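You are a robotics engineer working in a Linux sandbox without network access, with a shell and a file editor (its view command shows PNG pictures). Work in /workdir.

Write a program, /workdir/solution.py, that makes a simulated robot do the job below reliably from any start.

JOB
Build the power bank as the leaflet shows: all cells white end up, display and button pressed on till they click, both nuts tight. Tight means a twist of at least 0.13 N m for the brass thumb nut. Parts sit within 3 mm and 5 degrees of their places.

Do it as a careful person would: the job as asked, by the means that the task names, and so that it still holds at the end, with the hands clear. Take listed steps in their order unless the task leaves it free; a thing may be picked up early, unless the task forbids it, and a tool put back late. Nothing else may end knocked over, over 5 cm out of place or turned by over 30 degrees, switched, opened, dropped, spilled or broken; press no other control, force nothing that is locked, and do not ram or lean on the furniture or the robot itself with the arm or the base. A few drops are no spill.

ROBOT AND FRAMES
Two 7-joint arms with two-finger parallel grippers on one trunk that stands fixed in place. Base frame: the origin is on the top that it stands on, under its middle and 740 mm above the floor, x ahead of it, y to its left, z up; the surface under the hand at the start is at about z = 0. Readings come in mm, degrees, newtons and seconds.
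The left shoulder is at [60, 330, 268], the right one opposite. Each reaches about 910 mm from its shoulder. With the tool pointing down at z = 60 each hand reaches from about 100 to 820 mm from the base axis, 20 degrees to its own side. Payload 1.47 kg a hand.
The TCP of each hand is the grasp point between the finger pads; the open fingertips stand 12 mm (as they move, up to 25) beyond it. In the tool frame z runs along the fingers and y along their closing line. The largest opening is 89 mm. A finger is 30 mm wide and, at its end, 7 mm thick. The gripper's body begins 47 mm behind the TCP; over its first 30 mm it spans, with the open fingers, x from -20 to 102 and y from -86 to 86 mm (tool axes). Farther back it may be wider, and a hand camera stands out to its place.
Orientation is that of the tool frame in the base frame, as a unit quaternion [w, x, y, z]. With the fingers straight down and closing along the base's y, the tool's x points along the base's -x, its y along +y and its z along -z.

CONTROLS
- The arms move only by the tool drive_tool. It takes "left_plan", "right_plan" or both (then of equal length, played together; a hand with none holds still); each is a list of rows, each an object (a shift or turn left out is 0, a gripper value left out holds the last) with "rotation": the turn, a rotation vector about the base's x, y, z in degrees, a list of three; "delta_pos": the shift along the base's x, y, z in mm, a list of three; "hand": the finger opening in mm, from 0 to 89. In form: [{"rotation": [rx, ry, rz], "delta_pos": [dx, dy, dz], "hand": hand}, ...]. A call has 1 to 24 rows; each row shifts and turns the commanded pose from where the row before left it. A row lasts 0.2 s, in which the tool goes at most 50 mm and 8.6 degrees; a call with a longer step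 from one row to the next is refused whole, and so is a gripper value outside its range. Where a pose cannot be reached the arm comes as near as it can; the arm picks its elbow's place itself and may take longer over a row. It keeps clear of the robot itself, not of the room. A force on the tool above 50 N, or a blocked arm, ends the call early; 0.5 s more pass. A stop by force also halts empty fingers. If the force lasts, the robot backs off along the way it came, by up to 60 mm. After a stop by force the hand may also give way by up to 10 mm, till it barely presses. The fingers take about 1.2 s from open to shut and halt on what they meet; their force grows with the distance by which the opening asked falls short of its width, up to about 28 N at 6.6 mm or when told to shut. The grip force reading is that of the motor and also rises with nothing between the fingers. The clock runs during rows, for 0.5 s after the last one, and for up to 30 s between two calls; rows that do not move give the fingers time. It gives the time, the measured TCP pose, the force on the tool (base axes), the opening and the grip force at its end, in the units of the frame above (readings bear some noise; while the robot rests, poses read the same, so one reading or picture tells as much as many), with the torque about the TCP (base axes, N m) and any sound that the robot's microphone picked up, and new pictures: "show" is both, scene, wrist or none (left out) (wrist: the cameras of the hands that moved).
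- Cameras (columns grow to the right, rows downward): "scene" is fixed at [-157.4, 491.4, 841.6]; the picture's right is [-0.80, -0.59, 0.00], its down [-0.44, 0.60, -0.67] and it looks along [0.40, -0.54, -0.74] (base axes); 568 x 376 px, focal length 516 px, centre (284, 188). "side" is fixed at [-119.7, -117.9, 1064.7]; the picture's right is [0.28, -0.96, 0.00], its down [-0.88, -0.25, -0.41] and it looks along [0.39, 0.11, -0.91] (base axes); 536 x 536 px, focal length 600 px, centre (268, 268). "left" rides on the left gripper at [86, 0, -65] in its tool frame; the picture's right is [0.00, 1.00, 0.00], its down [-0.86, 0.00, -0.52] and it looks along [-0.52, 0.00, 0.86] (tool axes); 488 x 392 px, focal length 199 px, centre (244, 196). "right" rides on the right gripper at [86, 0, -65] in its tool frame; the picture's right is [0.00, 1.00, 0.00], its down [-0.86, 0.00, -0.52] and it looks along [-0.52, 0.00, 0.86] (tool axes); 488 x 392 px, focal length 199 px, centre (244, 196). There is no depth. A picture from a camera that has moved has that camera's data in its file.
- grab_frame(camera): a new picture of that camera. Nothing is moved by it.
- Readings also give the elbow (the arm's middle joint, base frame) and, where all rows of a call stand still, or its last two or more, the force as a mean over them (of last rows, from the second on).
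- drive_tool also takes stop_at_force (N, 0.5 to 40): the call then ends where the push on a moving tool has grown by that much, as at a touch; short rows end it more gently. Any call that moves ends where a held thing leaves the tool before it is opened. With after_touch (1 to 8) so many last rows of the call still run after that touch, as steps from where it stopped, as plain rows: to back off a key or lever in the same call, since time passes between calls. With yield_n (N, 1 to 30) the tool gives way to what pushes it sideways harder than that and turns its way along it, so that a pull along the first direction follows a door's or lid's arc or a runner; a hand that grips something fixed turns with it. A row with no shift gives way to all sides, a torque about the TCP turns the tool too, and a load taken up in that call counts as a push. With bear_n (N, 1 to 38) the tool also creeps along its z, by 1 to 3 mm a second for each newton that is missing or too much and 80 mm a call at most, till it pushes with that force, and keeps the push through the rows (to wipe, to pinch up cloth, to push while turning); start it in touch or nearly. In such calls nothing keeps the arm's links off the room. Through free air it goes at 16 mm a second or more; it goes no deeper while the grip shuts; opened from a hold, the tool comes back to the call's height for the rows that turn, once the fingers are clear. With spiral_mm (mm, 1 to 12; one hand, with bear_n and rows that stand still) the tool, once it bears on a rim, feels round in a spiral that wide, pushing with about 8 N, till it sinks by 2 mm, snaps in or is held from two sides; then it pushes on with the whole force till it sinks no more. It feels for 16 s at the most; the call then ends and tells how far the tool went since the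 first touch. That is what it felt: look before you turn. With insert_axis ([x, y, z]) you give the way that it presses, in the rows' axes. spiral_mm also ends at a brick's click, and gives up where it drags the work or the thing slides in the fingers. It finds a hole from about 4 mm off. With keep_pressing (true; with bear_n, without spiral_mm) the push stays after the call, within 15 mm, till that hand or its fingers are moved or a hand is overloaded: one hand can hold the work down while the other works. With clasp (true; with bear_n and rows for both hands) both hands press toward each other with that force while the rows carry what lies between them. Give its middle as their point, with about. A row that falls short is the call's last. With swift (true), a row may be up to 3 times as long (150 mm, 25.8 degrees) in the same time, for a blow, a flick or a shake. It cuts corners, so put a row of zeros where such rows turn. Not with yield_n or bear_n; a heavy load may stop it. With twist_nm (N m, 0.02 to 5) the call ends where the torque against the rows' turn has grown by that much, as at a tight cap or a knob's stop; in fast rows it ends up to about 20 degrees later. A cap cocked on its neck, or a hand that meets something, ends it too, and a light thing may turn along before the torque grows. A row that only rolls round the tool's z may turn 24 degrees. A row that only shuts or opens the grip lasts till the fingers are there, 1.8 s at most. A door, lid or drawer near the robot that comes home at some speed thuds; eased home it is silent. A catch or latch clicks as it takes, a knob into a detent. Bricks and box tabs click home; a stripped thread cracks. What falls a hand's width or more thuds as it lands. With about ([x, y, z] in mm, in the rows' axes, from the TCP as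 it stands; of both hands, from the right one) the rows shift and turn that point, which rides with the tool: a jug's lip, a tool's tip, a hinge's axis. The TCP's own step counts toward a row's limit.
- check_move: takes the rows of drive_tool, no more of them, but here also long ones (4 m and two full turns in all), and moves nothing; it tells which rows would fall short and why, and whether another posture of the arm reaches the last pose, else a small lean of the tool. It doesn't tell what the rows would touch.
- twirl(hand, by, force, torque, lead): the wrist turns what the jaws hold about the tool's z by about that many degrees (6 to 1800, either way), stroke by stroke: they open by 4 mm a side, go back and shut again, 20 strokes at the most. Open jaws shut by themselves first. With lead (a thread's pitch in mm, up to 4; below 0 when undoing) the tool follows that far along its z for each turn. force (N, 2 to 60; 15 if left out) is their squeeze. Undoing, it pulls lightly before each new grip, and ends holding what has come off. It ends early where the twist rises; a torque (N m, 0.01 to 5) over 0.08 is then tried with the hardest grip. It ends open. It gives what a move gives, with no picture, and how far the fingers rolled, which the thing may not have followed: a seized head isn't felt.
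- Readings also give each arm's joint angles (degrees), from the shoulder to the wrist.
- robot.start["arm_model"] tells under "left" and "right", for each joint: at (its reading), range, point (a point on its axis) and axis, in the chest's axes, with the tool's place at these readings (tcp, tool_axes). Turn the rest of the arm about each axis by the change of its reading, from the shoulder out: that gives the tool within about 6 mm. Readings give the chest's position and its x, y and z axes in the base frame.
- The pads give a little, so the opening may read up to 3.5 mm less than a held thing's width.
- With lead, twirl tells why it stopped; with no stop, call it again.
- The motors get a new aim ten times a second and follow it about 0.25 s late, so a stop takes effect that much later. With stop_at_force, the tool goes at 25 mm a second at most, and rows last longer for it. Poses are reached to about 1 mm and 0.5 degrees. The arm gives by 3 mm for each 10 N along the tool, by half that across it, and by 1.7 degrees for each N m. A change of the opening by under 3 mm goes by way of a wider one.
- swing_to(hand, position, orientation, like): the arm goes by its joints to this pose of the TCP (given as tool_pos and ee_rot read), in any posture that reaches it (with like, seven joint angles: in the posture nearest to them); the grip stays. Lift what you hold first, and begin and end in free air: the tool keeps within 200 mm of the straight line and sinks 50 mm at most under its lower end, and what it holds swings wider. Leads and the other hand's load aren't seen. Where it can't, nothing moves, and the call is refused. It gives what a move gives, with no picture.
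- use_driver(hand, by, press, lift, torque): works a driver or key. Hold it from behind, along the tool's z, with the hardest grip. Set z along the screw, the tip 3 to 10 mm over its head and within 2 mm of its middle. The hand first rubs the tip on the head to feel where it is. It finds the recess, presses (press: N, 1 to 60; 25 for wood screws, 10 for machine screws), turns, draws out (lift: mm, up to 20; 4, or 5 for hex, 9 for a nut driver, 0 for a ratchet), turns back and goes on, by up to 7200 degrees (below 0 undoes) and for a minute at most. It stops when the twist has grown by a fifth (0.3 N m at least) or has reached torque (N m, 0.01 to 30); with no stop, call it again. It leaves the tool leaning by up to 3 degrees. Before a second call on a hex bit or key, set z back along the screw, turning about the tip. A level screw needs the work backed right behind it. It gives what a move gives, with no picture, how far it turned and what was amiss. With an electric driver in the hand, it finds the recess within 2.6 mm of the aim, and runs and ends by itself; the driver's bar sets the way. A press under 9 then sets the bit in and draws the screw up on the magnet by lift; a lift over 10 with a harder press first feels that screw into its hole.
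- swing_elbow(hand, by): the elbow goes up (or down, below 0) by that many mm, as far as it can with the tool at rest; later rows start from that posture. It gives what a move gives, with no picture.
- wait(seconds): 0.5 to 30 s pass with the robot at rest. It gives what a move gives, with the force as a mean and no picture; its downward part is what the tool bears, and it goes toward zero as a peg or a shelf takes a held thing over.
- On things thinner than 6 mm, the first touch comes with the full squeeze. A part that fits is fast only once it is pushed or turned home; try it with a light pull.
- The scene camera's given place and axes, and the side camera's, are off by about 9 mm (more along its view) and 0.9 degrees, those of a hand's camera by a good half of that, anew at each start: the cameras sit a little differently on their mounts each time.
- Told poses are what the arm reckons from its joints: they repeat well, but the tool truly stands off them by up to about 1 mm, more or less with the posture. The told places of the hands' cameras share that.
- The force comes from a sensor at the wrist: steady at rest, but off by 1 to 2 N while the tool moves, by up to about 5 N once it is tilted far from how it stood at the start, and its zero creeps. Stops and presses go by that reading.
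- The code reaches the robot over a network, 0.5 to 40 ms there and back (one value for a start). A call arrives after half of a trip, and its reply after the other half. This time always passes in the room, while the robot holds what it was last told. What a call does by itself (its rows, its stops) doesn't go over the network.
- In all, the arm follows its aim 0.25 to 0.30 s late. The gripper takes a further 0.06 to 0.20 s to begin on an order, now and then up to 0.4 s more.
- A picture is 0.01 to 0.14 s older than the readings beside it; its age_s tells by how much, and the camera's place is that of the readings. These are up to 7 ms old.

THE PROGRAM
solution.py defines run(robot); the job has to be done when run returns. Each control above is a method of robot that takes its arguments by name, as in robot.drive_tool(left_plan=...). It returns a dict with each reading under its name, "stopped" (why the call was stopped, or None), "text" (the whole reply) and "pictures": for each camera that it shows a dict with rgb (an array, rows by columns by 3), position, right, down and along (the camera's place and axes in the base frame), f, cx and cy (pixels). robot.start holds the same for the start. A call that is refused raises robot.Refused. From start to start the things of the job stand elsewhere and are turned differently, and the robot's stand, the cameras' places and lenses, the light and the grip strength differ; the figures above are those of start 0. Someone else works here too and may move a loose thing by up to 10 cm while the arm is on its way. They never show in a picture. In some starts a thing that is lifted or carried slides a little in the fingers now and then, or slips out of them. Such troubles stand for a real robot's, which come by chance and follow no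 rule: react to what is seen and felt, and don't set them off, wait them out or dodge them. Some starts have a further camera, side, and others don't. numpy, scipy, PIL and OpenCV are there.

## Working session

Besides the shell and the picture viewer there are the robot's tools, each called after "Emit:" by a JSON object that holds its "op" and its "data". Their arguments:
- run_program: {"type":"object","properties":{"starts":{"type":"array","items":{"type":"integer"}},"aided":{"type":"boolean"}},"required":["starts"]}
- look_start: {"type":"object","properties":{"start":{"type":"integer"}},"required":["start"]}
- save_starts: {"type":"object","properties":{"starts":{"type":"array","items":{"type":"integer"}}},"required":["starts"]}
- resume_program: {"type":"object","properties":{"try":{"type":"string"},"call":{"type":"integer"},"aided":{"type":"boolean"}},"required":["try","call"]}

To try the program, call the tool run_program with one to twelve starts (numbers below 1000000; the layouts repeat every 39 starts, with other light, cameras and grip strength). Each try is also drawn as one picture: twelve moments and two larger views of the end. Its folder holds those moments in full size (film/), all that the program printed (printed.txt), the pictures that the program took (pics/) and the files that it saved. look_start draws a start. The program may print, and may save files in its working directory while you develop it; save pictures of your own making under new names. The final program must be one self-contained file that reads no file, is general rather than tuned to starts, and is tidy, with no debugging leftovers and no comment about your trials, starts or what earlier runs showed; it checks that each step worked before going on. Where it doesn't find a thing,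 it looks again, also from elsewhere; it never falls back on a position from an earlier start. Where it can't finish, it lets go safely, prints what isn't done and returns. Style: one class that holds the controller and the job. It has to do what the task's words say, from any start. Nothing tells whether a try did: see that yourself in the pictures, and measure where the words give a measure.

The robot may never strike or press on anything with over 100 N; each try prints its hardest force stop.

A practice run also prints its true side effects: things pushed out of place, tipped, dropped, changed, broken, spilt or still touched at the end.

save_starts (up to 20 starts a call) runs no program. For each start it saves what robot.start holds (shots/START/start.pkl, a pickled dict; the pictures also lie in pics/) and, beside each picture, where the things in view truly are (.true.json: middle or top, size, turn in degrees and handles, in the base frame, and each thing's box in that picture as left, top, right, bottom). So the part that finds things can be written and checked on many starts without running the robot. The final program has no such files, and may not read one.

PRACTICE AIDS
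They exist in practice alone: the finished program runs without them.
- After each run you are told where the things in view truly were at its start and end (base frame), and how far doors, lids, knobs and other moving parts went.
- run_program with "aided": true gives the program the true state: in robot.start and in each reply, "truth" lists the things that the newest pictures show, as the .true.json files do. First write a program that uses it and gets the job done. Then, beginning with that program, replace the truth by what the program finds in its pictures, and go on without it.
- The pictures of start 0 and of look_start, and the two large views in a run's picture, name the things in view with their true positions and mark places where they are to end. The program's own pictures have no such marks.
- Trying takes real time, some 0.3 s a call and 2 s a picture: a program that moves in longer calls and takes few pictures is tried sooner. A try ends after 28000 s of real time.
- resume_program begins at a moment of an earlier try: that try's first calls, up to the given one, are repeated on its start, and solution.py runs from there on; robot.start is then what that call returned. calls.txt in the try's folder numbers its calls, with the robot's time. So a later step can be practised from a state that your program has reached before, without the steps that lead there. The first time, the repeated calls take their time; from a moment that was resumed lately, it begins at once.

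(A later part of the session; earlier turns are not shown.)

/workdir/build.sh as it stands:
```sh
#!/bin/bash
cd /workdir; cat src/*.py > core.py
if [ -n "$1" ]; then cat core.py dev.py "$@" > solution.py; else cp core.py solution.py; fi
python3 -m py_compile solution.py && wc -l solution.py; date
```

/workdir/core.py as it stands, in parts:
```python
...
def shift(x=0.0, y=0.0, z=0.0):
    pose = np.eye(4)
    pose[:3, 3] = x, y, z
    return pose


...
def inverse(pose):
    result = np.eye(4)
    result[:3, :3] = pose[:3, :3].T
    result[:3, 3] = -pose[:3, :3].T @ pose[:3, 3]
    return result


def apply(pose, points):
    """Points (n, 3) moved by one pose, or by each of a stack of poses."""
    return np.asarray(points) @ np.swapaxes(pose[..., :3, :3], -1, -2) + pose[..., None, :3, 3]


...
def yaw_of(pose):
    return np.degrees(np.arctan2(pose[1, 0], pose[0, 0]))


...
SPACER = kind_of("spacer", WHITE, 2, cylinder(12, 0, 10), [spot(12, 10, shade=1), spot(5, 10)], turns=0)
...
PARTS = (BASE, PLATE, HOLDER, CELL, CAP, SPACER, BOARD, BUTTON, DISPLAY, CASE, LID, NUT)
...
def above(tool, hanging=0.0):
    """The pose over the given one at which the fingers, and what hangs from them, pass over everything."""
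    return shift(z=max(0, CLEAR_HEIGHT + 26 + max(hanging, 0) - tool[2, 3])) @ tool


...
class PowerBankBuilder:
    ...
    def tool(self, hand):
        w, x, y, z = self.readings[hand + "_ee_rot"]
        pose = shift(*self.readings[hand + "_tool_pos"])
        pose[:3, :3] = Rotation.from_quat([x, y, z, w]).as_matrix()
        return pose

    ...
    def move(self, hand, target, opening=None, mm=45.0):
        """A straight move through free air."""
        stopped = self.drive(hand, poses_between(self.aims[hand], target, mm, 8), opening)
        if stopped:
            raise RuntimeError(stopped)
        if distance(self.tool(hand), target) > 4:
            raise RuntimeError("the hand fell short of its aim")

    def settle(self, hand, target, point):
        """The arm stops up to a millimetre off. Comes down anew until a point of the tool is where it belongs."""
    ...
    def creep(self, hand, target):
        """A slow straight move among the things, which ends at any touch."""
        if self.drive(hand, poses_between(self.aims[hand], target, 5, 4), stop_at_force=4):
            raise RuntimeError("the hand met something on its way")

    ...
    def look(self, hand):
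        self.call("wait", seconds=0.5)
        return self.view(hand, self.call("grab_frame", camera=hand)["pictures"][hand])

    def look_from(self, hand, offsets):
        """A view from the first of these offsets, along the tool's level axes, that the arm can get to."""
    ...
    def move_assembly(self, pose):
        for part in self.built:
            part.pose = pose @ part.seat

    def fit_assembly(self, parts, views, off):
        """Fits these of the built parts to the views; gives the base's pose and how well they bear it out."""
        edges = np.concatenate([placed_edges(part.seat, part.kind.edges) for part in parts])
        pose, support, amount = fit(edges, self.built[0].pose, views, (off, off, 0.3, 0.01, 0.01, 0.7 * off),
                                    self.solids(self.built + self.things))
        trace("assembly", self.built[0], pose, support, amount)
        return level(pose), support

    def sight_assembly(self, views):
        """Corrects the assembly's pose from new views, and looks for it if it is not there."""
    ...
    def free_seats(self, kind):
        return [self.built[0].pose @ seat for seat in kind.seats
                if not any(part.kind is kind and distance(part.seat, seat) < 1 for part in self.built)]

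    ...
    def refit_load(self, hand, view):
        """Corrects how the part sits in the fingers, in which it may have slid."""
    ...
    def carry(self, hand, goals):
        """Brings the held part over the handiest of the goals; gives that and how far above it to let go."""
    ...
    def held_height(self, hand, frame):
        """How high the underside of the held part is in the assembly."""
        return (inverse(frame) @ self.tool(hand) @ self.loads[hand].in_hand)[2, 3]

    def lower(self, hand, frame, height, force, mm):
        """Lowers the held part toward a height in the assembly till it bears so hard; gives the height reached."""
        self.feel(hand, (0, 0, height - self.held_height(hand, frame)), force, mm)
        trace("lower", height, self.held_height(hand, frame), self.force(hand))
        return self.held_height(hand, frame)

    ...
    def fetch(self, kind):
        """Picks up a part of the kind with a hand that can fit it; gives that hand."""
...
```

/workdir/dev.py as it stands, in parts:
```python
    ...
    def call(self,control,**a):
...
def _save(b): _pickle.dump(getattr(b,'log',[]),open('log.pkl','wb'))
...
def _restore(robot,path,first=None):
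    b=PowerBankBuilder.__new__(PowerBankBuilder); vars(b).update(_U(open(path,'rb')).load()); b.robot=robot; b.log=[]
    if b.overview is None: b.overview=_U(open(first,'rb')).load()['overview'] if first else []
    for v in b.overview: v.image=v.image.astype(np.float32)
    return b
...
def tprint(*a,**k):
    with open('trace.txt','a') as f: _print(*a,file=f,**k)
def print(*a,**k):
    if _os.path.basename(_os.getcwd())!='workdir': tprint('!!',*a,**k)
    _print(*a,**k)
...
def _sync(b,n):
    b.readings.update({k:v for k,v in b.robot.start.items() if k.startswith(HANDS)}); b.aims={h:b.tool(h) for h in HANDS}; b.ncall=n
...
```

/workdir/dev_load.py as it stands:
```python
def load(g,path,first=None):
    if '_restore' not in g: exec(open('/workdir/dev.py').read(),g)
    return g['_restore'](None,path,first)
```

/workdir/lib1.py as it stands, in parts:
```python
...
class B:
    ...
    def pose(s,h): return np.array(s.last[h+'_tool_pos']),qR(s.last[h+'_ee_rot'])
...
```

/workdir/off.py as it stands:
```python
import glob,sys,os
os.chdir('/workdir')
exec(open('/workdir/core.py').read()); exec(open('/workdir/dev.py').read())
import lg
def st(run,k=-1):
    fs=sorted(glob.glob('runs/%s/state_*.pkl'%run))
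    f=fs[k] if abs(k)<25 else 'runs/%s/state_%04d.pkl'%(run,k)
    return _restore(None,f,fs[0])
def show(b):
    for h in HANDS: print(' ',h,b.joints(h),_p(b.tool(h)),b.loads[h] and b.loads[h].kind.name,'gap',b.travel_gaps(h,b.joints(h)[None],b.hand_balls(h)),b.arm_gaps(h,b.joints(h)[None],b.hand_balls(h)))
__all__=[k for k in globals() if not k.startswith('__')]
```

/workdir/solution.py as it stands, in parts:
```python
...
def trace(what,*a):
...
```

```bash
cd /workdir; ls runs/034_start2 | head -30; ls runs/034_start2/film; cat runs/034_start2/printed.txt; grep -v extra runs/034_start2/trace.txt | cut -c1-200 | tail -120
```

```text
calls.txt
film
film.png
log.pkl
pics
printed.txt
solution.py
state_0076.pkl
state_0113.pkl
state_0157.pkl
state_0198.pkl
state_0234.pkl
state_0268.pkl
state_0303.pkl
state_0337.pkl
state_0372.pkl
state_0407.pkl
state_0457.pkl
state_0495.pkl
state_0546.pkl
state_0604.pkl
state_0637.pkl
state_0671.pkl
state_0706.pkl
state_0741.pkl
state_0777.pkl
state_0816.pkl
state_0855.pkl
trace.txt
00_0s.png
01_35s.png
02_111s.png
03_161s.png
04_227s.png
05_352s.png
06_485s.png
07_740s.png
08_866s.png
09_1013s.png
10_1305s.png
11_1526s.png
cell: no clear way for the right arm
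done
  lower 103.5 105.11 [ 0.1 -0.2  0.5]
  load [0.01 -0.01 -0.01|0.00 -0.03 -0.00] now [1.66 0.04 -29.50|0.02 -2.19 0.08] 0.62/47
  assembly base (170.6 32.8 -0.2 y-89.3 t0.0) [-0.15 0.31 -0.07|-0.00 -0.00 0.07] 0.72/359
  assembly base (170.6 33.0 -0.2 y-89.4 t0.0) [-0.23 0.01 -0.03|-0.00 -0.00 -0.08] 0.68/50
(0.1 0.6)(0.5 0.4)(-0.6 0.1)(0.1 0.0)  lower 103.5 104.85 [0.1 0.1 0.1]
  lower 103.5 103.55 [0.1 0.3 0.2]
  lower 72.0 72.95 [0.2 0.  1.1]
  assembly base (170.5 33.2 -0.3 y-89.4 t0.0) [-0.41 -0.11 -0.14|0.00 -0.00 -0.04] 0.69/414
  seated spacer (170.9 -14.2 74.3 y-89.4 t0.1) [-0.10 -0.08 -0.39|0.02 -0.05 0.00] 0.75/56
== checkpoint spacer call 604 t 873.3
--- control board 604 873.3 cpu 94
  plan right 2.91 33.5
  refit board (391.6 -38.0 -0.4 y-9.5 t0.5) [-0.24 -0.16 -0.05|-0.38 -0.33 -0.08] 0.68/246
  refit board (391.3 -38.0 -0.7 y-9.5 t0.4) [-0.32 -0.10 -0.32|-0.02 0.10 0.01] 0.67/500
  grip -0.35 23.8 [0.2 0.7 0.2]
  load [0.16 0.11 0.29|0.06 0.13 0.03] now [-28.67 -0.11 -28.44|0.24 -0.42 -179.70] 0.67/215
  assembly base (170.6 32.9 -0.0 y-89.3 t0.0) [0.27 0.09 -0.03|-0.00 0.00 0.07] 0.68/325
  load [-0.00 -0.00 -0.03|-0.03 0.05 -0.07] now [-28.67 -0.11 -28.47|0.32 -0.37 -179.76] 0.65/215
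  assembly base (170.6 33.3 0.1 y-89.4 t0.0) [-0.40 -0.06 0.13|-0.00 0.00 -0.04] 0.58/434
  assembly base (170.4 33.3 0.1 y-89.5 t0.0) [0.03 -0.19 -0.03|0.00 0.00 -0.18] 0.58/104
(-0.0 0.1)  lower 103.5 102.69 [ 0.1  0.  -0.4]
  lower 82.0 84.23 [ 0.4  0.4 -0.5]
  assembly base (170.5 33.6 -0.4 y90.8 t0.0) [0.23 0.01 -0.50|-0.00 0.00 0.15] 0.58/369
  seated board (170.6 33.5 84.3 y90.8 t0.1) [-0.03 -0.02 -0.30|-0.06 -0.03 -0.03] 0.74/248
== checkpoint control board call 637 t 915.2
--- button 637 915.2 cpu 96
  plan right 3.85 20.2
  refit button (384.3 -567.8 0.0 y0.4 t0.0) [-0.01 0.13 -0.00|0.00 0.00 0.00] 0.82/36
  refit button (384.4 -568.0 0.1 y0.4 t0.0) [0.06 -0.19 0.07|0.00 0.00 0.00] 0.60/92
  grip 0.77 11.9 [0.1 0.2 0. ]
  load [-0.65 -0.04 2.46|-0.04 -2.88 -0.00] now [-1.23 -0.06 -27.64|0.19 -2.91 0.07] 0.76/49
  SLID 0.53 0.76
  assembly base (170.4 33.5 -0.4 y90.6 t0.0) [-0.02 0.11 -0.41|0.00 0.00 -0.15] 0.54/589
  load [-0.04 0.15 0.04|-0.02 -0.05 0.00] now [-1.28 0.09 -27.61|0.18 -2.96 0.07] 0.65/49
  assembly base (170.5 33.4 -0.7 y90.6 t0.0) [-0.14 -0.07 -0.25|0.00 0.00 -0.05] 0.56/838
  assembly base (170.6 33.5 -0.8 y90.7 t0.0) [0.07 -0.06 -0.10|0.00 -0.00 0.08] 0.67/334
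  lower 84.3 92.35 [0.1 1.  0.2]
  assembly base (170.5 32.6 -0.5 y90.5 t0.0) [-0.81 0.03 0.16|0.00 -0.00 -0.13] 0.65/350
  seated button (170.0 62.8 90.1 y-89.5 t0.0) [-0.20 -0.24 1.26|0.03 -0.02 0.00] 0.59/55
== checkpoint button call 671 t 959.2
--- display 671 959.2 cpu 98
  plan right 3.77 29.2
  refit display (471.3 -617.7 0.5 y6.6 t0.0) [0.39 -0.10 0.03|0.00 0.00 -0.10] 0.88/114
  refit display (471.2 -617.8 0.2 y6.6 t0.0) [-0.12 -0.04 -0.26|0.00 0.00 -0.02] 0.67/235
  grip -1.22 20.1 [0.2 0.1 0.2]
  load [1.68 -0.01 -0.60|-0.03 -3.57 0.04] now [-3.29 -0.01 -27.06|0.08 -3.58 -0.00] 0.59/79
  SLID 0.43 0.59
  assembly base (170.5 32.9 -0.3 y90.7 t0.0) [0.32 -0.01 -0.34|0.00 -0.00 0.22] 0.53/578
  load [-0.16 -0.02 -0.23|-0.01 0.77 0.01] now [-3.43 -0.03 -27.30|0.07 -2.81 0.00] 0.59/79
  assembly base (170.5 32.9 -0.4 y90.7 t0.0) [0.02 0.01 -0.09|0.00 -0.00 -0.02] 0.54/898
  assembly base (170.6 32.7 -0.6 y90.6 t0.0) [-0.23 -0.09 -0.22|0.00 -0.00 -0.04] 0.66/365
(0.0 0.1)  lower 84.6 90.46 [0.4 0.2 1.5]
  lower 84.6 89.53 [ 0.2 -0.1  1.8]
  assembly base (170.6 33.2 -0.6 y90.5 t0.0) [0.26 -0.11 -0.16|0.00 0.00 -0.18] 0.67/471
  seated display (170.6 39.0 88.6 y-89.4 t0.0) [0.20 0.06 -0.44|0.01 0.01 0.09] 0.78/119
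== checkpoint display call 706 t 1007.5
--- case 706 1007.5 cpu 100
  plan right 2.44 61
  refit case (464.3 -373.9 -0.6 y154.3 t0.0) [0.28 0.55 0.01|0.00 0.00 0.01] 0.91/416
  refit case (464.5 -373.8 -0.3 y154.3 t0.0) [-0.10 -0.16 0.28|0.00 0.00 0.01] 0.85/850
  grip 0.27 52.1 [0.5 0.5 0.7]
  load [-0.02 0.16 -0.06|-0.10 -0.00 -0.01] now [0.25 0.16 -77.77|0.12 0.05 -0.05] 0.74/397
  assembly base (170.5 33.5 -0.1 y90.5 t0.0) [0.33 0.09 -0.09|0.00 0.00 0.06] 0.57/403
  load [0.00 -0.03 0.01|-0.02 0.01 0.00] now [0.25 0.13 -77.76|0.11 0.05 -0.05] 0.74/397
  assembly base (170.5 33.5 -0.3 y90.4 t0.0) [-0.05 0.04 -0.17|0.00 0.00 -0.10] 0.62/678
  assembly base (170.4 33.2 -0.2 y90.5 t0.0) [-0.32 0.03 0.01|-0.00 -0.00 0.03] 0.88/41
(0.7 0.0)(-0.3 0.0)  lower 83.5 82.79 [ 0.5  0.  -0.3]
  lower 9.0 12.19 [ 0.4 -0.3  0.6]
  assembly base (170.7 33.4 -0.5 y90.5 t0.0) [-0.05 -0.24 -0.27|-0.00 -0.00 0.09] 0.75/780
  seated case (170.7 33.3 11.4 y-89.5 t0.1) [0.10 -0.02 -0.03|-0.05 0.02 0.00] 0.89/416
== checkpoint case call 741 t 1054.8
--- lid 741 1054.8 cpu 102
  plan right 5.17 61
  refit lid (469.2 -192.2 5.1 y-80.7 t12.1) [0.09 -0.13 -0.38|-0.03 0.13 -0.05] 0.74/260
  refit lid (469.0 -192.2 5.6 y-80.6 t12.2) [-0.04 -0.08 0.48|0.08 -0.12 0.06] 0.84/551
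  grip 0.6 52.1 [0.8 0.8 0.6]
  load [-0.13 -0.03 -0.23|-0.01 -0.04 -0.04] now [-0.18 0.03 -24.36|0.20 0.26 179.87] 0.75/274
  assembly base (170.8 33.5 -0.3 y90.5 t0.0) [0.06 -0.10 -0.30|0.00 0.00 0.00] 0.63/694
  load [-0.00 -0.01 0.02|-0.02 -0.01 -0.02] now [-0.17 0.04 -24.34|0.21 0.23 179.84] 0.80/274
  assembly base (170.8 33.4 -0.2 y90.5 t0.0) [-0.05 0.03 0.06|0.00 -0.00 0.01] 0.63/813
  assembly base (170.8 33.4 -0.2 y90.5 t0.0) [-0.02 -0.04 0.07|0.00 -0.00 -0.00] 0.86/383
(0.4 0.1)(0.5 0.3)(0.3 0.0)  lower 103.5 103.33 [0.8 0.2 0.1]
  lower 89.0 92.43 [0.3 0.  1.2]
  assembly base (170.9 33.6 -0.2 y90.4 t0.0) [0.13 -0.13 0.08|-0.00 0.00 -0.16] 0.61/533
  seated lid (171.0 33.5 92.1 y90.3 t0.2) [-0.05 -0.11 0.27|0.17 -0.01 -0.03] 0.64/279
== checkpoint lid call 777 t 1101.9
--- thumb nut 777 1101.9 cpu 104
  plan right 4.16 27
  refit nut (338.8 -474.6 0.2 y2.0 t0.0) [0.01 -0.05 -0.00|0.00 0.00 -0.00] 0.77/59
  refit nut (338.7 -474.6 0.0 y2.0 t0.0) [-0.09 0.00 -0.15|0.00 0.00 0.00] 0.74/126
  grip -1.12 17.5 [0.5 0.1 0.5]
  load [0.21 0.04 -0.06|0.01 0.25 0.00] now [0.37 0.04 -27.64|-0.08 0.32 0.02] 0.72/53
  assembly base (170.9 33.6 -0.1 y90.4 t0.0) [0.08 0.05 -0.06|-0.00 0.00 0.05] 0.54/414
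  load [0.02 0.01 -0.00|-0.01 0.05 -0.00] now [0.39 0.05 -27.65|-0.09 0.37 0.02] 0.74/53
  assembly base (170.7 33.6 -0.0 y90.3 t0.0) [-0.01 0.14 0.01|-0.00 0.00 -0.14] 0.50/976
  assembly base (170.7 33.6 -0.1 y90.3 t0.0) [0.00 0.02 -0.01|0.00 0.00 -0.03] 0.59/462
(0.4 -0.2)(0.5 -0.1)(-0.1 0.1)  lower 100.0 106.31 [0.1 0.4 0.7]
  STOP 810 twirl the twist at the wrist rose to the torque asked for
  STOP 812 drive_tool stopped in row 4 (right hand): the torque grew by the amount asked; the commanded pose is now the measured one
  assembly base (172.2 33.0 -0.2 y89.2 t0.0) [-0.68 -1.52 -0.18|0.00 0.00 -1.11] 0.62/447
  seated nut (172.9 80.8 100.0 y104.2 t0.1) [0.30 -0.03 0.18|0.03 0.07 -0.00] 0.74/67
== checkpoint thumb nut call 816 t 1310.7
--- thumb nut 816 1310.7 cpu 107
  plan right 4.27 27
  refit nut (313.4 -717.1 0.1 y0.5 t0.0) [0.34 -0.05 -0.03|0.00 0.00 0.00] 0.75/59
  refit nut (313.2 -717.3 -0.0 y0.5 t0.0) [-0.12 -0.17 -0.15|0.00 0.00 -0.00] 0.71/126
  grip -1.38 17.5 [0.4 0.1 0.5]
  load [0.10 0.03 -0.08|0.01 0.08 -0.00] now [0.01 0.03 -27.49|0.15 -0.00 0.10] 0.68/53
  assembly base (172.2 32.5 0.0 y89.2 t0.0) [-0.43 0.01 0.05|-0.00 -0.00 0.04] 0.55/621
  load [0.03 0.01 0.01|-0.02 0.23 -0.00] now [0.04 0.04 -27.48|0.13 0.23 0.10] 0.76/53
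  assembly base (172.2 32.6 0.1 y89.2 t0.0) [0.05 0.03 0.06|0.00 -0.00 -0.01] 0.57/1244
  assembly base (172.1 32.6 0.2 y89.2 t0.0) [0.02 0.08 0.07|-0.00 -0.00 -0.05] 0.60/520
(0.1 -0.2)  lower 100.0 106.34 [ 0.3 -0.3  0.4]
  STOP 849 twirl the twist at the wrist rose to the torque asked for
  STOP 851 drive_tool stopped in row 4 (right hand): the torque grew by the amount asked; the commanded pose is now the measured one
  assembly base (171.1 33.2 -0.1 y88.3 t0.0) [0.65 1.07 -0.16|-0.00 0.00 -0.94] 0.62/525
  seated nut (169.2 -14.5 99.4 y-166.7 t0.0) [0.53 0.10 -0.58|-0.00 0.02 -0.00] 0.72/67
== checkpoint thumb nut call 855 t 1519.4
!! done
end 858 1526.5 cpu 110
```

View /workdir/start0/pics/000_side.png

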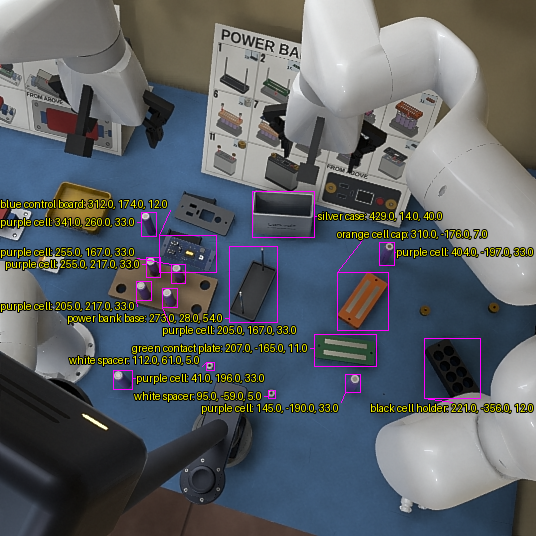

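```bash
cd /workdir; export OMP_NUM_THREADS=1; cat > mv.py <<'E'
# unexplained moves of loose things, from the truth
import pickle,sys,numpy as np
for run in sys.argv[1:]:
    log=pickle.load(open(run+'/log.pkl','rb')); last={}; out=[]
    for e in log:
        names=[t['name'] for t in e['truth'] or []]
        for t in e['truth'] or []:
            if names.count(t['name'])>1 or 'cell' in t['name'] and 'cap' not in t['name'] and 'holder' not in t['name'] or 'spacer' in t['name']: continue
            c=np.array(t['centre'],float)
            if t['name'] in last:
                n,c0=last[t['name']]
                if np.linalg.norm((c-c0)[:2])>4 and abs(c[2]-c0[2])<12 and c[2]<60: out.append('%s %d-%d(%s) %s->%s'%(t['name'],n,e['n'],e['tag'],c0[:2].round(),c[:2].round()))
            last[t['name']]=e['n'],c
    print(run[5:],'; '.join(out))
E
python3 mv.py runs/034_start*; cat exp_sw.py; python3 - <<'E'
import numpy as np
np.set_printoptions(suppress=True,precision=0,linewidth=170)
for l in open('/workdir/runs/035_start0/swings.txt'):
    p=l.split(); a=np.array(p[2:],float)
    if a[10]<50: print(p[0],p[1],a[:7],a[7:14],a[14:21],a[21])
E
```

```text
034_start0 
034_start1 
034_start10 
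034_start11 
034_start12 black cell holder 108-112(holder) [ 400. -143.]->[ 354. -173.]
034_start14 
034_start2 
034_start3 silver case 268-272(cell) [433. -62.]->[412. -12.]
034_start4 
034_start7 
034_start8 
034_start9 
def run(robot):
    b=PowerBankBuilder(robot)
    b.overview=[b.view(h,robot.start['pictures'][h]) for h in HANDS]; b.room=room_from(b.overview)
    rng=np.random.default_rng(1); balls=gripper_balls(89)
    parks=[(90,-25,0,30,0,40),(90,-20,0,20,0,60),(110,-15,0,15,0,40),(90,-30,0,45,0,90),(150,15,0,10,0,40),(90,-12,0,5,0,0),(170,20,0,40,0,60),(90,-35,0,25,0,0)]
    b.park('left'); h='right'; arm=b.arms[h]; n=0
    while n<40:
        r=rng.uniform(150,330) if n%2 else rng.uniform(280,680); a=rng.uniform(-1.1,1.6)
        T=shift(*(arm.foot+(r*np.cos(a),r*np.sin(a),rng.uniform(170,225))))@turn(z=rng.uniform(0,360))@DOWN
        c,p=b.best_posture(h,[T],balls)
        if c>12 or b.travel_gaps(h,p,balls)[0]<15: continue
        n+=1
        try: b.follow_route(h,p,T); tprint('ok',n,round(r),round(c,1))
        except RuntimeError as e: tprint('fail',n,round(r),round(c,1),e)
        if n%5==0:
            try: b.follow_route(h,np.r_[parks[n//5-1],b.joints(h)[6].clip(-150,150)]); tprint('park',parks[n//5-1],b.joints(h))
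            except RuntimeError as e: tprint('parkfail',parks[n//5-1],e)
2 left [  93.  -55.  -42.  110.   -4.   17. -135.] [  90.    0.  -60.   20.    0.   40. -136.] [  85.    0.  -55.   20.    0.   40. -136.] 2.6000000000000005
55 right [61.  2. -4. 53. -6. 44. 18.] [ 76.  -8. -12.  17.  -1.  43.  18.] [ 65.  -7. -10.  17.  11.  44.  16.] 1.5
56 right [ 65.  -7. -10.  17.  11.  44.  16.] [150.  15.   0.  10.   0.  40.  18.] [150.  15.   2.  10.  -2.  40.  18.] 3.200000000000017
77 right [  64.   15.    4.   99.   -1.   66. -120.] [  75.   -4.    3.   34.   -6.   52. -120.] [  60.   -4.   14.   35.   -2.   52. -120.] 2.8000000000000114
79 right [ 127.  -17.   14.   53.    6.   54. -121.] [ 170.   20.    0.   40.    0.   60. -120.] [ 167.   20.    4.   40.   -3.   60. -119.] 2.4000000000000057
80 right [ 167.   20.    4.   40.   -3.   60. -119.] [ 135.    7.   51.   41.  -19.   54. -139.] [ 139.    7.   47.   40.  -18.   55. -140.] 4.400000000000006
81 right [ 139.    7.   47.   40.  -18.   55. -140.] [  92.   -4.   46.    5.   -5.   90. -151.] [  90.   -4.   46.    5.   -2.   90. -152.] 1.6999999999999886
82 right [  90.   -4.   46.    5.   -2.   90. -152.] [  73.   10.   19.   23.  -10.   75. -144.] [  66.    9.   27.   27.  -12.   73. -144.] 1.200000000000017
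```

```bash
cd /workdir; export OMP_NUM_THREADS=1; python3 - <<'E'
import json,glob,numpy as np,collections
T={}
for s in range(39):
    d={}
    for f in glob.glob('shots/%d/pics/*.true.json'%s):
        j=json.load(open(f)); j=j['things'] if isinstance(j,dict) and 'things' in j else j
        for t in j:
            c=t.get('centre') or t.get('top'); d[(t['name'],round(c[0]),round(c[1]))]=t
    T[s]=d
print(json.dumps(list(T[0].values())[0]))
cnt=collections.Counter(k[0] for d in T.values() for k in d); print(cnt)
feet=np.array([(60,330),(60,-330)])
for s,d in T.items():
    o=[]
    for (n,x,y),t in d.items():
        r=np.linalg.norm(feet-(x,y),axis=1); 
        if r.min()<175 or np.hypot(x,y)<130 or x>530 or r.min()>600 or 'base' in n: o.append('%s(%d,%d r%d/%d)'%(n.split()[-1],x,y,*r))
    print(s,len(d),' '.join(o))
E
```

```text
{"name": "power bank base", "centre": [273.0, 28.0, 54.0], "size": [114.0, 52.0, 108.0], "yaw": 173.0, "tilt": 0, "foot_top_z": [0.0, 108.0], "box": [101, 62, 159, 139]}
Counter({'purple cell': 312, 'white spacer': 78, 'power bank base': 39, 'green contact plate': 39, 'black cell holder': 39, 'orange cell cap': 39, 'blue control board': 39, 'silver case': 39})
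0 16 base(273,28 r369/416) holder(221,-356 r704/163) cell(41,196 r135/526) cell(145,-190 r526/163) spacer(112,61 r273/394) spacer(95,-59 r390/273)
1 16 base(174,30 r320/377) cell(234,313 r174/666) spacer(159,-215 r553/151)
2 16 base(301,-395 r764/249) cell(207,-403 r747/164)
3 16 base(245,-16 r392/364)
4 16 base(213,-40 r400/327) holder(167,-244 r583/137) cell(181,350 r122/690)
5 16 base(174,-24 r371/326)
6 16 base(102,-168 r499/167) holder(158,-453 r789/157)
7 16 base(178,-112 r457/247) cap(216,-284 r633/162)
8 16 base(333,23 r410/446) holder(206,-368 r713/150)
9 16 base(329,-81 r491/366) holder(210,-384 r729/159) cell(126,261 r95/594)
10 16 base(307,-73 r472/356) holder(546,-290 r787/487) spacer(78,-101 r431/229)
11 16 base(181,13 r339/363) cap(584,-335 r846/524)
12 16 base(134,103 r238/439) cell(196,239 r163/585) spacer(71,-96 r426/234) spacer(560,-235 r754/508)
13 16 base(228,-87 r449/295) spacer(225,-325 r675/165)
14 16 base(174,-208 r549/166) cell(202,316 r142/661)
15 16 base(278,-39 r428/363) cell(163,208 r159/547) cell(125,27 r309/362)
16 16 base(137,-167 r502/180) board(95,-2 r333/329)
17 16 base(220,-10 r375/357) cell(215,326 r155/674) cell(163,205 r161/544)
18 16 base(284,-481 r841/270) cell(139,-252 r587/111) cell(145,-400 r734/110)
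19 16 base(173,-352 r691/115) holder(133,-487 r820/173)
20 16 base(217,-37 r399/332) cell(182,324 r122/665) spacer(108,-246 r577/96)
21 16 base(259,-363 r721/201) cell(92,-451 r781/125) cap(9,-461 r792/140) spacer(138,-469 r802/159)
22 16 base(300,-46 r446/371) spacer(210,-296 r643/153)
23 16 base(333,-63 r478/381) cell(151,195 r162/532) cap(573,-377 r873/515)
24 16 base(133,-106 r442/235) cell(173,237 r146/578) spacer(199,-238 r584/166)
25 16 base(72,-92 r422/238)
26 16 base(249,-91 r461/304)
27 16 base(223,-99 r458/282) plate(131,-174 r508/171) spacer(167,-390 r727/122)
28 16 base(353,-5 r445/437) cell(137,211 r141/546)
29 16 base(84,-125 r455/206)
30 16 base(189,-48 r399/310) cell(151,270 r109/606)
31 16 base(378,-299 r704/319) cap(150,-443 r778/144) spacer(170,-298 r637/114)
32 16 base(202,-10 r368/350) spacer(203,-268 r614/155) board(94,-42 r373/290)
33 16 base(281,-21 r414/379) cell(177,284 r125/625) spacer(167,-220 r560/153)
34 16 base(343,-40 r465/405) plate(177,-216 r558/163) cell(217,261 r171/611)
35 16 base(249,-32 r408/352) cap(617,-329 r862/557) spacer(40,-244 r574/88) board(152,190 r167/528)
36 16 base(408,-63 r524/438) spacer(150,-311 r647/91) board(77,187 r144/517)
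37 16 base(234,-237 r593/197) cap(577,-552 r1022/562)
38 16 base(300,-69 r465/354) cell(41,198 r133/528)
```

```bash
cd /workdir; grep -v extra runs/034_start3/trace.txt | grep -n -A12 "call 268" | cut -c1-170; sed -n 266,275p runs/034_start3/calls.txt | cut -c1-250; grep -h "extra" runs/034_start*/trace.txt | sed 's/.*extra [0-9]* //' | sed 's/[0-9.-]\+/N/g' | cut -c1-150 | sort | uniq -c | sort -rn | head -20
```

```text
266 413.2 s swing_to
267 414.2 s wait
268 414.2 s grab_frame
269 415.0 s drive_tool
270 417.7 s drive_tool
271 418.7 s wait
272 418.7 s grab_frame
273 420.0 s drive_tool
274 421.5 s swing_to
275 423.7 s swing_to
    625 {'hardest press of base, trunk or arm so far': 'N N', 'stops so far': N}
    624 {'stops so far': 'N, the hardest at N N'}
    139 {'every row is in reach': ''}
     12 {'fingers rolled': N, 'strokes': N}
      6 {'stops so far': 'N, the hardest at N N', 'fingers rolled': N, 'strokes': N}
      4 {'heard': 'snap'}
      2 {'heard': 'snap', 'stops so far': 'N, the hardest at N N'}
      1 {'the right forearm leant on something, up to N N': '', 'hardest press of base, trunk or arm so far': 'N N', 'stops so far': N}
```

```bash
cd /workdir; export OMP_NUM_THREADS=1; cat > ih.py <<'E'
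# true in-hand pose (centre in tool frame) over the looks of each carry
from off import *
import pickle
K={k.name:k for k in PARTS}
np.set_printoptions(precision=1)
for run in sys.argv[1:]:
    log=pickle.load(open(run+'/log.pkl','rb')); seq=[]; out=[]
    def flush():
        if seq:
            name=seq[0][0]; k=K[name]
            if max(abs(s[2][0]-s[4][0]) for s in seq)>1.6 or max(abs(s[2][2]-s[4][2]) for s in seq)>1.8 or max(s[3] for s in seq)>2: out.append(name.split()[-1]+'@%d '%seq[0][1]+' '.join('(%.1f %.1f t%d)'%(s[2][0]-s[4][0],s[2][2]-s[4][2],s[3]) for s in seq[:4]))
    for e in log:
        if not e['load']: flush(); seq=[]; continue
        name,ih=e['load']; r=e['readings']; h=e['cam']
        w,x,y,z=r[h+'_ee_rot']; T=shift(*r[h+'_tool_pos']); T[:3,:3]=Rotation.from_quat([x,y,z,w]).as_matrix()
        c=[t for t in e['truth'] or [] if name in t['name'] and (name!='cell' or t['name'].endswith('cell'))]
        if not c: continue
        k=K[name]; top=max((s.pose[2,3]+s.half[2]) for s in k.solids)
        if not seq: ih0=ih
        est=apply(ih0,[(0,0,top/2)])[0]; t=min(c,key=lambda t:np.linalg.norm(t['centre']-apply(T,[est])[0]))
        seq.append((name,e['n'],apply(inverse(T),[t['centre']])[0],t['tilt'],est))
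    flush(); print(run[5:],'; '.join(out))
E
python3 ih.py runs/034_start* runs/033_start*
```

```text
034_start0 
034_start1 cap@422 (1.6 0.3 t0) (1.0 0.2 t0); spacer@463 (1.7 -1.3 t2) (1.1 -0.5 t2) (1.7 -0.9 t2) (1.2 -0.4 t2)
034_start10 
034_start11 cell@586 (-0.5 -0.3 t0) (-0.2 -0.3 t2) (-0.7 -0.1 t3) (2.3 -0.7 t1); spacer@792 (-0.5 0.4 t1) (-0.4 -0.6 t4)
034_start12 cell@431 (-1.1 -0.7 t0) (-2.2 -0.8 t1)
034_start14 
034_start2 cell@359 (-0.2 -2.1 t0) (0.5 -1.6 t0); spacer@517 (0.5 -0.3 t2) (-0.4 -0.7 t3) (-0.1 -0.7 t3) (0.5 -0.0 t3)
034_start3 
034_start4 
034_start7 
034_start8 spacer@580 (1.8 -0.7 t0) (1.5 -0.4 t0)
034_start9 
033_start0 cell@242 (0.6 0.0 t0) (0.1 -0.7 t1) (0.1 -0.7 t1) (0.1 -0.1 t1)
033_start1 plate@67 (2.1 -0.4 t1) (2.7 0.6 t0); cell@242 (-0.4 -0.7 t1) (-0.8 -0.6 t0) (-1.0 -0.3 t1) (-0.6 -0.6 t2)
033_start6 holder@143 (-1.4 1.6 t0) (-1.6 1.4 t0); spacer@664 (0.5 0.4 t0) (0.9 -0.6 t4); spacer@702 (-0.4 -0.1 t2) (-0.8 0.5 t2) (0.2 -0.1 t2) (0.1 -0.1 t3); board@765 (-1.3 0.9 t1) (-1.6 0.8 t1)
```

```bash
cd /workdir; grep -v extra runs/034_start3/trace.txt | sed -n 75,130p | cut -c1-150;  grep -h "extra" runs/034_start3/trace.txt | head -3
```

```text
  refit cell (254.3 117.5 -0.1 y-2.4 t0.0) [-0.29 0.03 0.14|0.00 0.00 -0.00] 0.76/131
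  grip 0.34 18.4 [0.4 0.1 0. ]
  load [0.04 -0.36 -0.02|-0.02 -0.01 0.00] now [-0.19 -0.36 -77.45|-0.25 0.02 -0.02] 0.71/84
  assembly base (244.3 -17.6 0.4 y1.0 t0.0) [0.05 -0.27 0.36|0.00 -0.00 0.08] 0.56/534
  load [-1.83 0.08 4.02|-0.46 -3.03 -0.00] now [-2.02 -0.27 -73.43|-0.71 -3.01 -0.01] 0.61/85
  SLID 0.48 0.61
  assembly base (244.2 -17.6 0.6 y1.1 t0.0) [-0.04 0.03 0.23|0.00 0.00 0.10] 0.59/920
  assembly base (244.2 -17.8 0.7 y1.1 t0.0) [-0.06 -0.18 0.08|-0.00 -0.00 0.02] 0.60/477
(0.4 -0.5)(-0.7 -0.2)(-0.3 1.1)(-0.1 0.6)(0.0 -0.1)  lower 27.5 26.93 [ 0.3  0.  -0.5]
  lower 5.0 11.53 [ 0.6 -0.1  0.5]
  assembly base (243.7 -17.4 0.7 y1.1 t0.0) [-0.48 0.25 0.13|0.00 0.00 0.02] 0.58/464
  seated cell (254.7 -27.8 9.0 y151.1 t0.1) [-0.35 0.00 0.30|0.03 -0.08 0.01] 0.63/55
== checkpoint cell call 189 t 305.6
--- cell 189 305.6 cpu 61
  plan right 2.87 27.2
  refit cell (254.9 167.2 0.2 y4.4 t0.0) [0.52 -0.23 -0.00|0.00 0.00 -0.00] 0.61/57
  refit cell (255.1 167.4 0.2 y4.4 t0.0) [0.25 0.26 0.05|0.00 0.00 -0.00] 0.70/128
  grip -1.12 18.0 [-0.6  0.7  0.9]
  load [0.30 -0.10 -0.08|0.02 -0.11 -0.00] now [1.02 -0.10 -76.45|-0.06 -0.25 0.00] 0.55/81
  assembly base (244.1 -17.1 0.3 y1.3 t0.0) [0.35 0.24 0.30|0.00 0.00 0.22] 0.53/572
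  load [-0.51 -0.06 0.16|0.02 0.31 -0.00] now [0.51 -0.16 -76.29|-0.04 0.05 0.00] 0.45/81
  assembly base (244.3 -17.2 0.5 y1.2 t0.0) [0.20 -0.07 0.15|0.00 0.00 -0.10] 0.56/1007
  assembly base (244.1 -17.2 0.4 y1.3 t0.0) [-0.16 -0.02 -0.07|0.00 -0.00 0.07] 0.52/506
(0.5 -0.6)(-0.4 0.3)(0.2 -0.5)(-0.4 0.3)(-0.4 -0.1)(-0.2 0.1)  lower 27.5 27.03 [-0.6  1.   0.4]
  lower 5.0 7.53 [-0.4  0.8  1.3]
  assembly base (244.4 -17.2 0.4 y1.3 t0.0) [0.11 -0.02 -0.04|0.00 0.00 0.03] 0.62/596
  seated cell (234.4 -27.8 8.5 y-178.7 t0.1) [-0.24 -0.10 0.07|0.05 -0.05 0.00] 0.62/54
== checkpoint cell call 229 t 362.9
--- cell 229 362.9 cpu 64
  plan right 3.31 27.2
  refit cell (304.9 167.6 -0.2 y-2.1 t0.0) [0.78 0.44 0.01|0.00 0.00 0.00] 0.65/57
  refit cell (305.0 167.5 -0.2 y-2.1 t0.0) [0.15 -0.09 -0.01|0.00 0.00 0.00] 0.63/128
  grip -0.39 18.4 [-0.7  0.7  1.1]
  load [0.40 0.16 0.04|0.10 0.03 0.00] now [-0.08 0.16 -76.67|0.25 -0.18 0.00] 0.74/84
  assembly base (244.3 -17.2 0.1 y1.2 t0.0) [-0.12 0.07 0.14|0.00 0.00 -0.09] 0.53/553
  load [-0.00 0.04 -0.01|0.03 0.03 -0.00] now [-0.08 0.19 -76.68|0.28 -0.15 0.00] 0.60/85
  assembly base (244.3 -17.3 0.1 y1.3 t0.0) [0.04 -0.18 -0.03|0.00 0.00 0.11] 0.51/1114
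  assembly base (244.3 -17.2 0.2 y1.4 t0.0) [-0.04 0.11 0.12|-0.00 -0.00 0.11] 0.52/414
(-0.3 -0.6)(0.1 -0.1)  lower 27.5 26.89 [-0.6  0.7  0.7]
  lower 9.0 13.79 [-0.5  1.1  0.9]
  assembly base (244.5 -17.4 0.1 y1.2 t0.0) [0.22 -0.04 -0.04|-0.00 0.00 -0.08] 0.48/612
  seated cell (275.7 -6.3 8.0 y136.2 t0.1) [-0.03 0.15 -0.05|-0.06 -0.01 0.00] 0.56/48
== checkpoint cell call 263 t 407.3
--- cell 263 407.3 cpu 68
  plan right 4.59 27.2
  refit cell (438.8 30.1 -0.1 y2.3 t0.0) [0.61 -0.50 -0.04|0.00 0.00 -0.00] 0.49/73
  refit cell (438.9 30.0 -0.1 y2.3 t0.0) [0.03 -0.05 0.01|0.00 0.00 0.00] 0.33/163
  search cell [ 278.83 -129.92  598.83  190.08]
  REFUSED 288 swing_to it found no way there; nothing moved (array([ 60.3,  -0.7, -28.7,  21.1,  -1.6,  39.5, 146.8]), array([ 60.17,  -3.48,   0.02, 
  found cell (438.4 30.1 -0.0 y0.0 t0.0) 0.53 0.99
!! cell: the cell is not where it was
  plan right 4.42 27.2
  refit cell (438.6 30.0 0.0 y0.0 t0.0) [0.14 -0.05 0.05|0.00 0.00 0.00] 0.60/73
  refit cell (438.7 30.0 0.2 y0.0 t0.0) [0.14 0.04 0.17|0.00 0.00 0.00] 0.60/163
  grip 0.11 18.4 [-0.5  0.9  0.8]
  load [0.19 0.25 -0.05|0.09 -0.11 0.00] now [0.38 0.25 -77.36|0.25 -0.07 -0.00] 0.66/83
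  extra 63 {'every row is in reach': ''}
  extra 98 {'every row is in reach': ''}
  extra 136 {'every row is in reach': ''}
```

```bash
cd /workdir; grep -l "spiral" exp_*.py src_v1/* runs/*/solution.py 2>/dev/null | head; cat > tries.py <<'E'
import re,sys,collections
S=collections.defaultdict(list)
for run in sys.argv[1:]:
    txt=open(run+'/trace.txt').read()
    for blk in txt.split('--- ')[1:]:
        name=re.match(r'[a-z ]+',blk).group().strip()
        n=len(re.findall(r'^\(.*lower',blk,re.M))+len(re.findall(r'assembly.*\n  lower',blk))
        S[name].append(str(n)+('' if 'seated' in blk else 'F')+('(%s)'%run.split('start')[1] if n>2 else ''))
for k,v in S.items(): print(k,' '.join(v))
E
python3 tries.py runs/034_start* runs/033_start*; grep -v extra runs/034_start1/trace.txt | grep -A45 -e "--- spacer" | cut -c1-140 | grep -v "assembly" | head -60
```

```text
contact plate 1 1 0 0 1 1 1 1 1 1 1 1 1 1
cell holder 1 1 0 0 1 1 1 0F 0F 5(8) 1 1 1 1
cell 1 1 1 1 1 1 1 0F 1 1 1 1 1 1 1 1 0 0 0 0 0 0 0 0 0 0 0 0 0 0 0 0 1 1 1 1 1 1 1 1 1 1 1 1 1 1 1 1 1 1 1 1 1 1 1 1 1 1 1 1 1 1 2 1 1 1 1 1 1 1 1 0F 1 1 1 48F(0) 1 1 1 25(1) 1 1 1 0F 4(6) 2 2 11(6) 1 1 1 1
cell cap 1 0 0 1 1 1 1 1
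spacer 6(1) 0F 0 0 0 0 1 0F 3(2) 3(2) 1 1 1 1 1 4(6)
control board 0 0 1 1 1 1
button 0 0F 0 6F(3) 1 0
display 0 1 0 1
case 0 1 1 1
lid 0 1 1 1
thumb nut 0 0 1 1 1 1 1 1
--- spacer 441 652.2 cpu 79
  plan left 3.18 21
  refit spacer (260.5 -36.6 0.0 y-0.2 t0.0) [-0.68 1.54 0.01|0.00 0.00 0.00] 0.76/44
  refit spacer (260.3 -36.6 0.1 y-0.2 t0.0) [-0.19 0.00 0.06|0.00 0.00 0.00] 0.69/109
  grip 1.08 12.2 [0.7 0.2 0.8]
  load [0.98 0.02 0.18|0.00 0.24 0.00] now [0.86 0.01 -27.84|0.26 0.22 -0.16] 0.57/53
  load [0.05 -0.07 0.03|0.01 -0.00 0.00] now [0.91 -0.06 -27.81|0.27 0.22 -0.16] 0.51/53
(-0.9 -0.3)(-0.2 -0.3)(0.1 -0.1)  lower 103.5 106.04 [0.5 0.3 1.2]
  lower 103.5 105.84 [-0.1  1.9  5.5]
  load [0.00 0.03 -0.01|-0.00 0.01 -0.00] now [0.91 -0.03 -27.82|0.27 0.23 -0.16] 0.51/53
(0.3 -0.1)(-0.5 0.5)(-0.1 0.3)  lower 103.5 105.5 [0.4 0.5 1. ]
  lower 103.5 105.1 [0.3 0.7 0.2]
  load [-0.01 -0.01 0.01|0.00 -0.02 0.00] now [0.90 -0.04 -27.82|0.28 0.21 -0.16] 0.53/53
(-0.0 0.2)  lower 103.5 105.34 [0.7 0.3 1. ]
  lower 103.5 105.14 [0.7 0.7 2.7]
  load [-0.00 0.01 -0.01|-0.00 -0.05 0.00] now [0.90 -0.03 -27.83|0.27 0.16 -0.16] 0.54/53
(-0.5 0.1)(-0.5 0.1)(0.2 -0.0)  lower 103.5 105.87 [0.7 0.6 0.6]
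  lower 103.5 105.87 [0.4 0.6 1.3]
  load [0.01 0.02 0.03|-0.01 0.01 -0.00] now [0.90 -0.01 -27.80|0.27 0.17 -0.16] 0.54/53
(-0.6 0.2)(0.1 -0.0)  lower 103.5 106.17 [0.8 0.5 0.9]
  lower 103.5 106.27 [0.9 0.6 1.5]
  load [-0.04 -0.04 -0.03|0.01 0.00 0.00] now [0.87 -0.05 -27.83|0.28 0.17 -0.16] 0.53/53
(-0.3 -0.0)(-0.3 0.1)(-0.2 -0.0)  lower 103.5 103.31 [0.7 0.5 0.3]
  lower 72.0 73.91 [0.6 0.4 1.7]
  seated spacer (128.2 41.0 75.0 y92.6 t0.0) [0.12 0.02 -0.49|0.03 0.01 -0.00] 0.74/55
== checkpoint spacer call 518 t 751.9
--- spacer 518 751.9 cpu 82
  plan left 3.74 21
  refit spacer (158.5 -213.0 -0.0 y-0.2 t0.0) [-0.35 2.20 0.01|0.00 0.00 -0.00] 0.72/44
  refit spacer (158.3 -212.9 -0.0 y-0.2 t0.0) [-0.17 0.09 -0.00|0.00 0.00 -0.00] 0.64/109
  grip 0.28 12.2 [0.5 0.2 0.7]
!! spacer: no clear way for the right arm
!! spacer: no clear way for the right arm
!! spacer: no clear way for the right arm
!! spacer: no clear way for the right arm
== checkpoint spacer call 537 t 781.6
!! Not done from the spacer on.
end 537 781.6 cpu 84
```

```bash
cd /workdir; cat > exp_sp.py <<'E'
def run(robot):
    import traceback
    b=_restore(robot,'/workdir/runs/034_start2/state_0495.pkl','/workdir/runs/034_start2/state_0076.pkl'); _sync(b,495)
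    try:
        hand=b.fetch(SPACER); load=b.loads[hand]; kind=SPACER; base=b.built[0].pose
        goal,drop=b.carry(hand,b.free_seats(kind)); seat=inverse(base)@goal
        views=[b.look_from(hand,[(-45,45,0),(-45,-45,0),(-45,0,0)])]; b.refit_load(hand,views[0]); b.sight_assembly(views)
        hover=shift(z=max(kind.entry+12-seat[2,3],25))@seat
        b.move(hand,above(b.built[0].pose@hover@inverse(load.in_hand),kind.tips))
        still=lambda n:[b.aims[hand]]*n
        def plain():
            for f in (2.5,6): b.lower(hand,frame,103.5,f,0.7)
        def bear(**o):
            b.lower(hand,frame,103.5,2,0.7)
            if b.held_height(hand,frame)<104.3: return
            t0=b.readings['time']
            r=b.call('drive_tool',**{hand+'_plan':[{'delta_pos':[0,0,0]}]*o.pop('n')},**o); b.aims[hand]=b.tool(hand)
            tprint('   ->',r['stopped'],{k:v for k,v in r.items() if k.startswith(hand) and ('force' in k or 'torque' in k)},'dt %.1f'%(r['time']-t0))
            tprint('   text:',[l for l in r['text'].split('\n') if not l.startswith(('left','right','chest','time'))])
        methods={'plain':plain,'spiral':lambda:bear(n=3,bear_n=4,spiral_mm=3),'yield':lambda:bear(n=10,bear_n=5,yield_n=1),'bear':lambda:bear(n=8,bear_n=5)}
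        for m,off in [('plain',(0,0)),('bear',(1.2,0)),('bear',(0,1.2)),('bear',(-1.2,0)),('bear',(0,-1.2)),('yield',(1.2,0)),('yield',(0,-1.2)),('yield',(-2,0)),('spiral',(1.2,0)),('spiral',(0,-1.5)),('spiral',(-2,0)),('spiral',(0,2.5)),('spiral',(3,0)),('plain',(0,0))]:
            b.creep(hand,b.built[0].pose@hover@inverse(load.in_hand)); views=views[-1:]+[b.look(hand)]
            b.refit_load(hand,views[-1]); b.move_assembly(b.fit_assembly(b.built,views[-1:],1.5)[0])
            frame=b.fit_assembly(b.built[:1],views[-1:],0.5)[0]
            tprint('#',m,off,'yaw',round(yaw_of(frame)))
            b.settle(hand,frame@shift(*off,kind.entry+2.5-seat[2,3])@seat@inverse(load.in_hand),load.in_hand[:3,3])
            try: methods[m]()
            except robot.Refused as e: tprint('refused',e)
            tprint('   at',(inverse(frame@seat)@b.tool(hand)@load.in_hand)[:3,3],(inverse(frame)@b.tool(hand)@load.in_hand)[:3,3])
            b.move(hand,shift(z=hover[2,3]-b.held_height(hand,frame))@b.aims[hand],mm=10)
    except Exception as e: tprint(traceback.format_exc())
    finally: _save(b)
E
./build.sh exp_sp.py
```

```text
1663 solution.py
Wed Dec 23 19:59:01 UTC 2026
```

Emit:
{"op": "resume_program", "data": {"try": "034_start2", "call": 495, "aided": true}}

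```text
start 2: the program ran to its end; ended at 956 s after 146 calls; force stops 0; side effects: pb spacer1 is still touched; picture: runs/036_start2/film.png
truly, at the start (base frame, mm): power bank base middle [301.0, -395.0, 54.0], turned 19.0 degrees; green contact plate middle [255.0, -538.0, 11.0], turned -79.0 degrees; black cell holder middle [143.0, -530.0, 12.0], turned -62.0 degrees; purple cell middle [305.0, -83.0, 33.0], turned -90.0 degrees; purple cell middle [305.0, -133.0, 33.0], turned -43.0 degrees; purple cell middle [305.0, -183.0, 33.0], turned 4.0 degrees; purple cell middle [304.0, -266.0, 33.0], turned -47.0 degrees; purple cell middle [145.0, -84.0, 33.0], turned -100.0 degrees; purple cell middle [255.0, -133.0, 33.0], turned 145.0 degrees; purple cell middle [255.0, -183.0, 33.0], turned -168.0 degrees; purple cell middle [207.0, -403.0, 33.0], turned -104.0 degrees; orange cell cap middle [454.0, -513.0, 7.0], turned -91.0 degrees; white spacer middle [417.0, -647.0, 5.0], turned 146.0 degrees; white spacer middle [375.0, -299.0, 5.0], turned -175.0 degrees; blue control board middle [392.0, -38.0, 7.0], turned -9.0 degrees; silver case middle [465.0, -374.0, 40.0], turned 154.0 degrees
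truly, at the end (base frame, mm): power bank base middle [154.0, 24.0, 54.0], turned 106.0 degrees; green contact plate middle [154.0, 24.0, 5.0], turned -74.0 degrees; black cell holder middle [154.0, 23.0, 20.0], turned 106.0 degrees; purple cell middle [152.0, -10.0, 40.0], turned -134.0 degrees; purple cell middle [155.0, 56.0, 40.0], turned 50.0 degrees; purple cell middle [172.0, -4.0, 40.0], turned 36.0 degrees; purple cell middle [161.0, 36.0, 40.0], turned 41.0 degrees; purple cell middle [140.0, 31.0, 40.0], turned -64.0 degrees; purple cell middle [147.0, 10.0, 40.0], turned 174.0 degrees; purple cell middle [167.0, 17.0, 40.0], turned 172.0 degrees; purple cell middle [135.0, 51.0, 40.0], turned 171.0 degrees; orange cell cap middle [154.0, 24.0, 68.0], turned -74.0 degrees; white spacer middle [417.0, -647.0, 5.0], turned 146.0 degrees; white spacer middle [175.0, -18.0, 126.0], turned -133.0 degrees; blue control board middle [392.0, -38.0, 7.0], turned -9.0 degrees; silver case middle [465.0, -374.0, 40.0], turned 154.0 degrees
```

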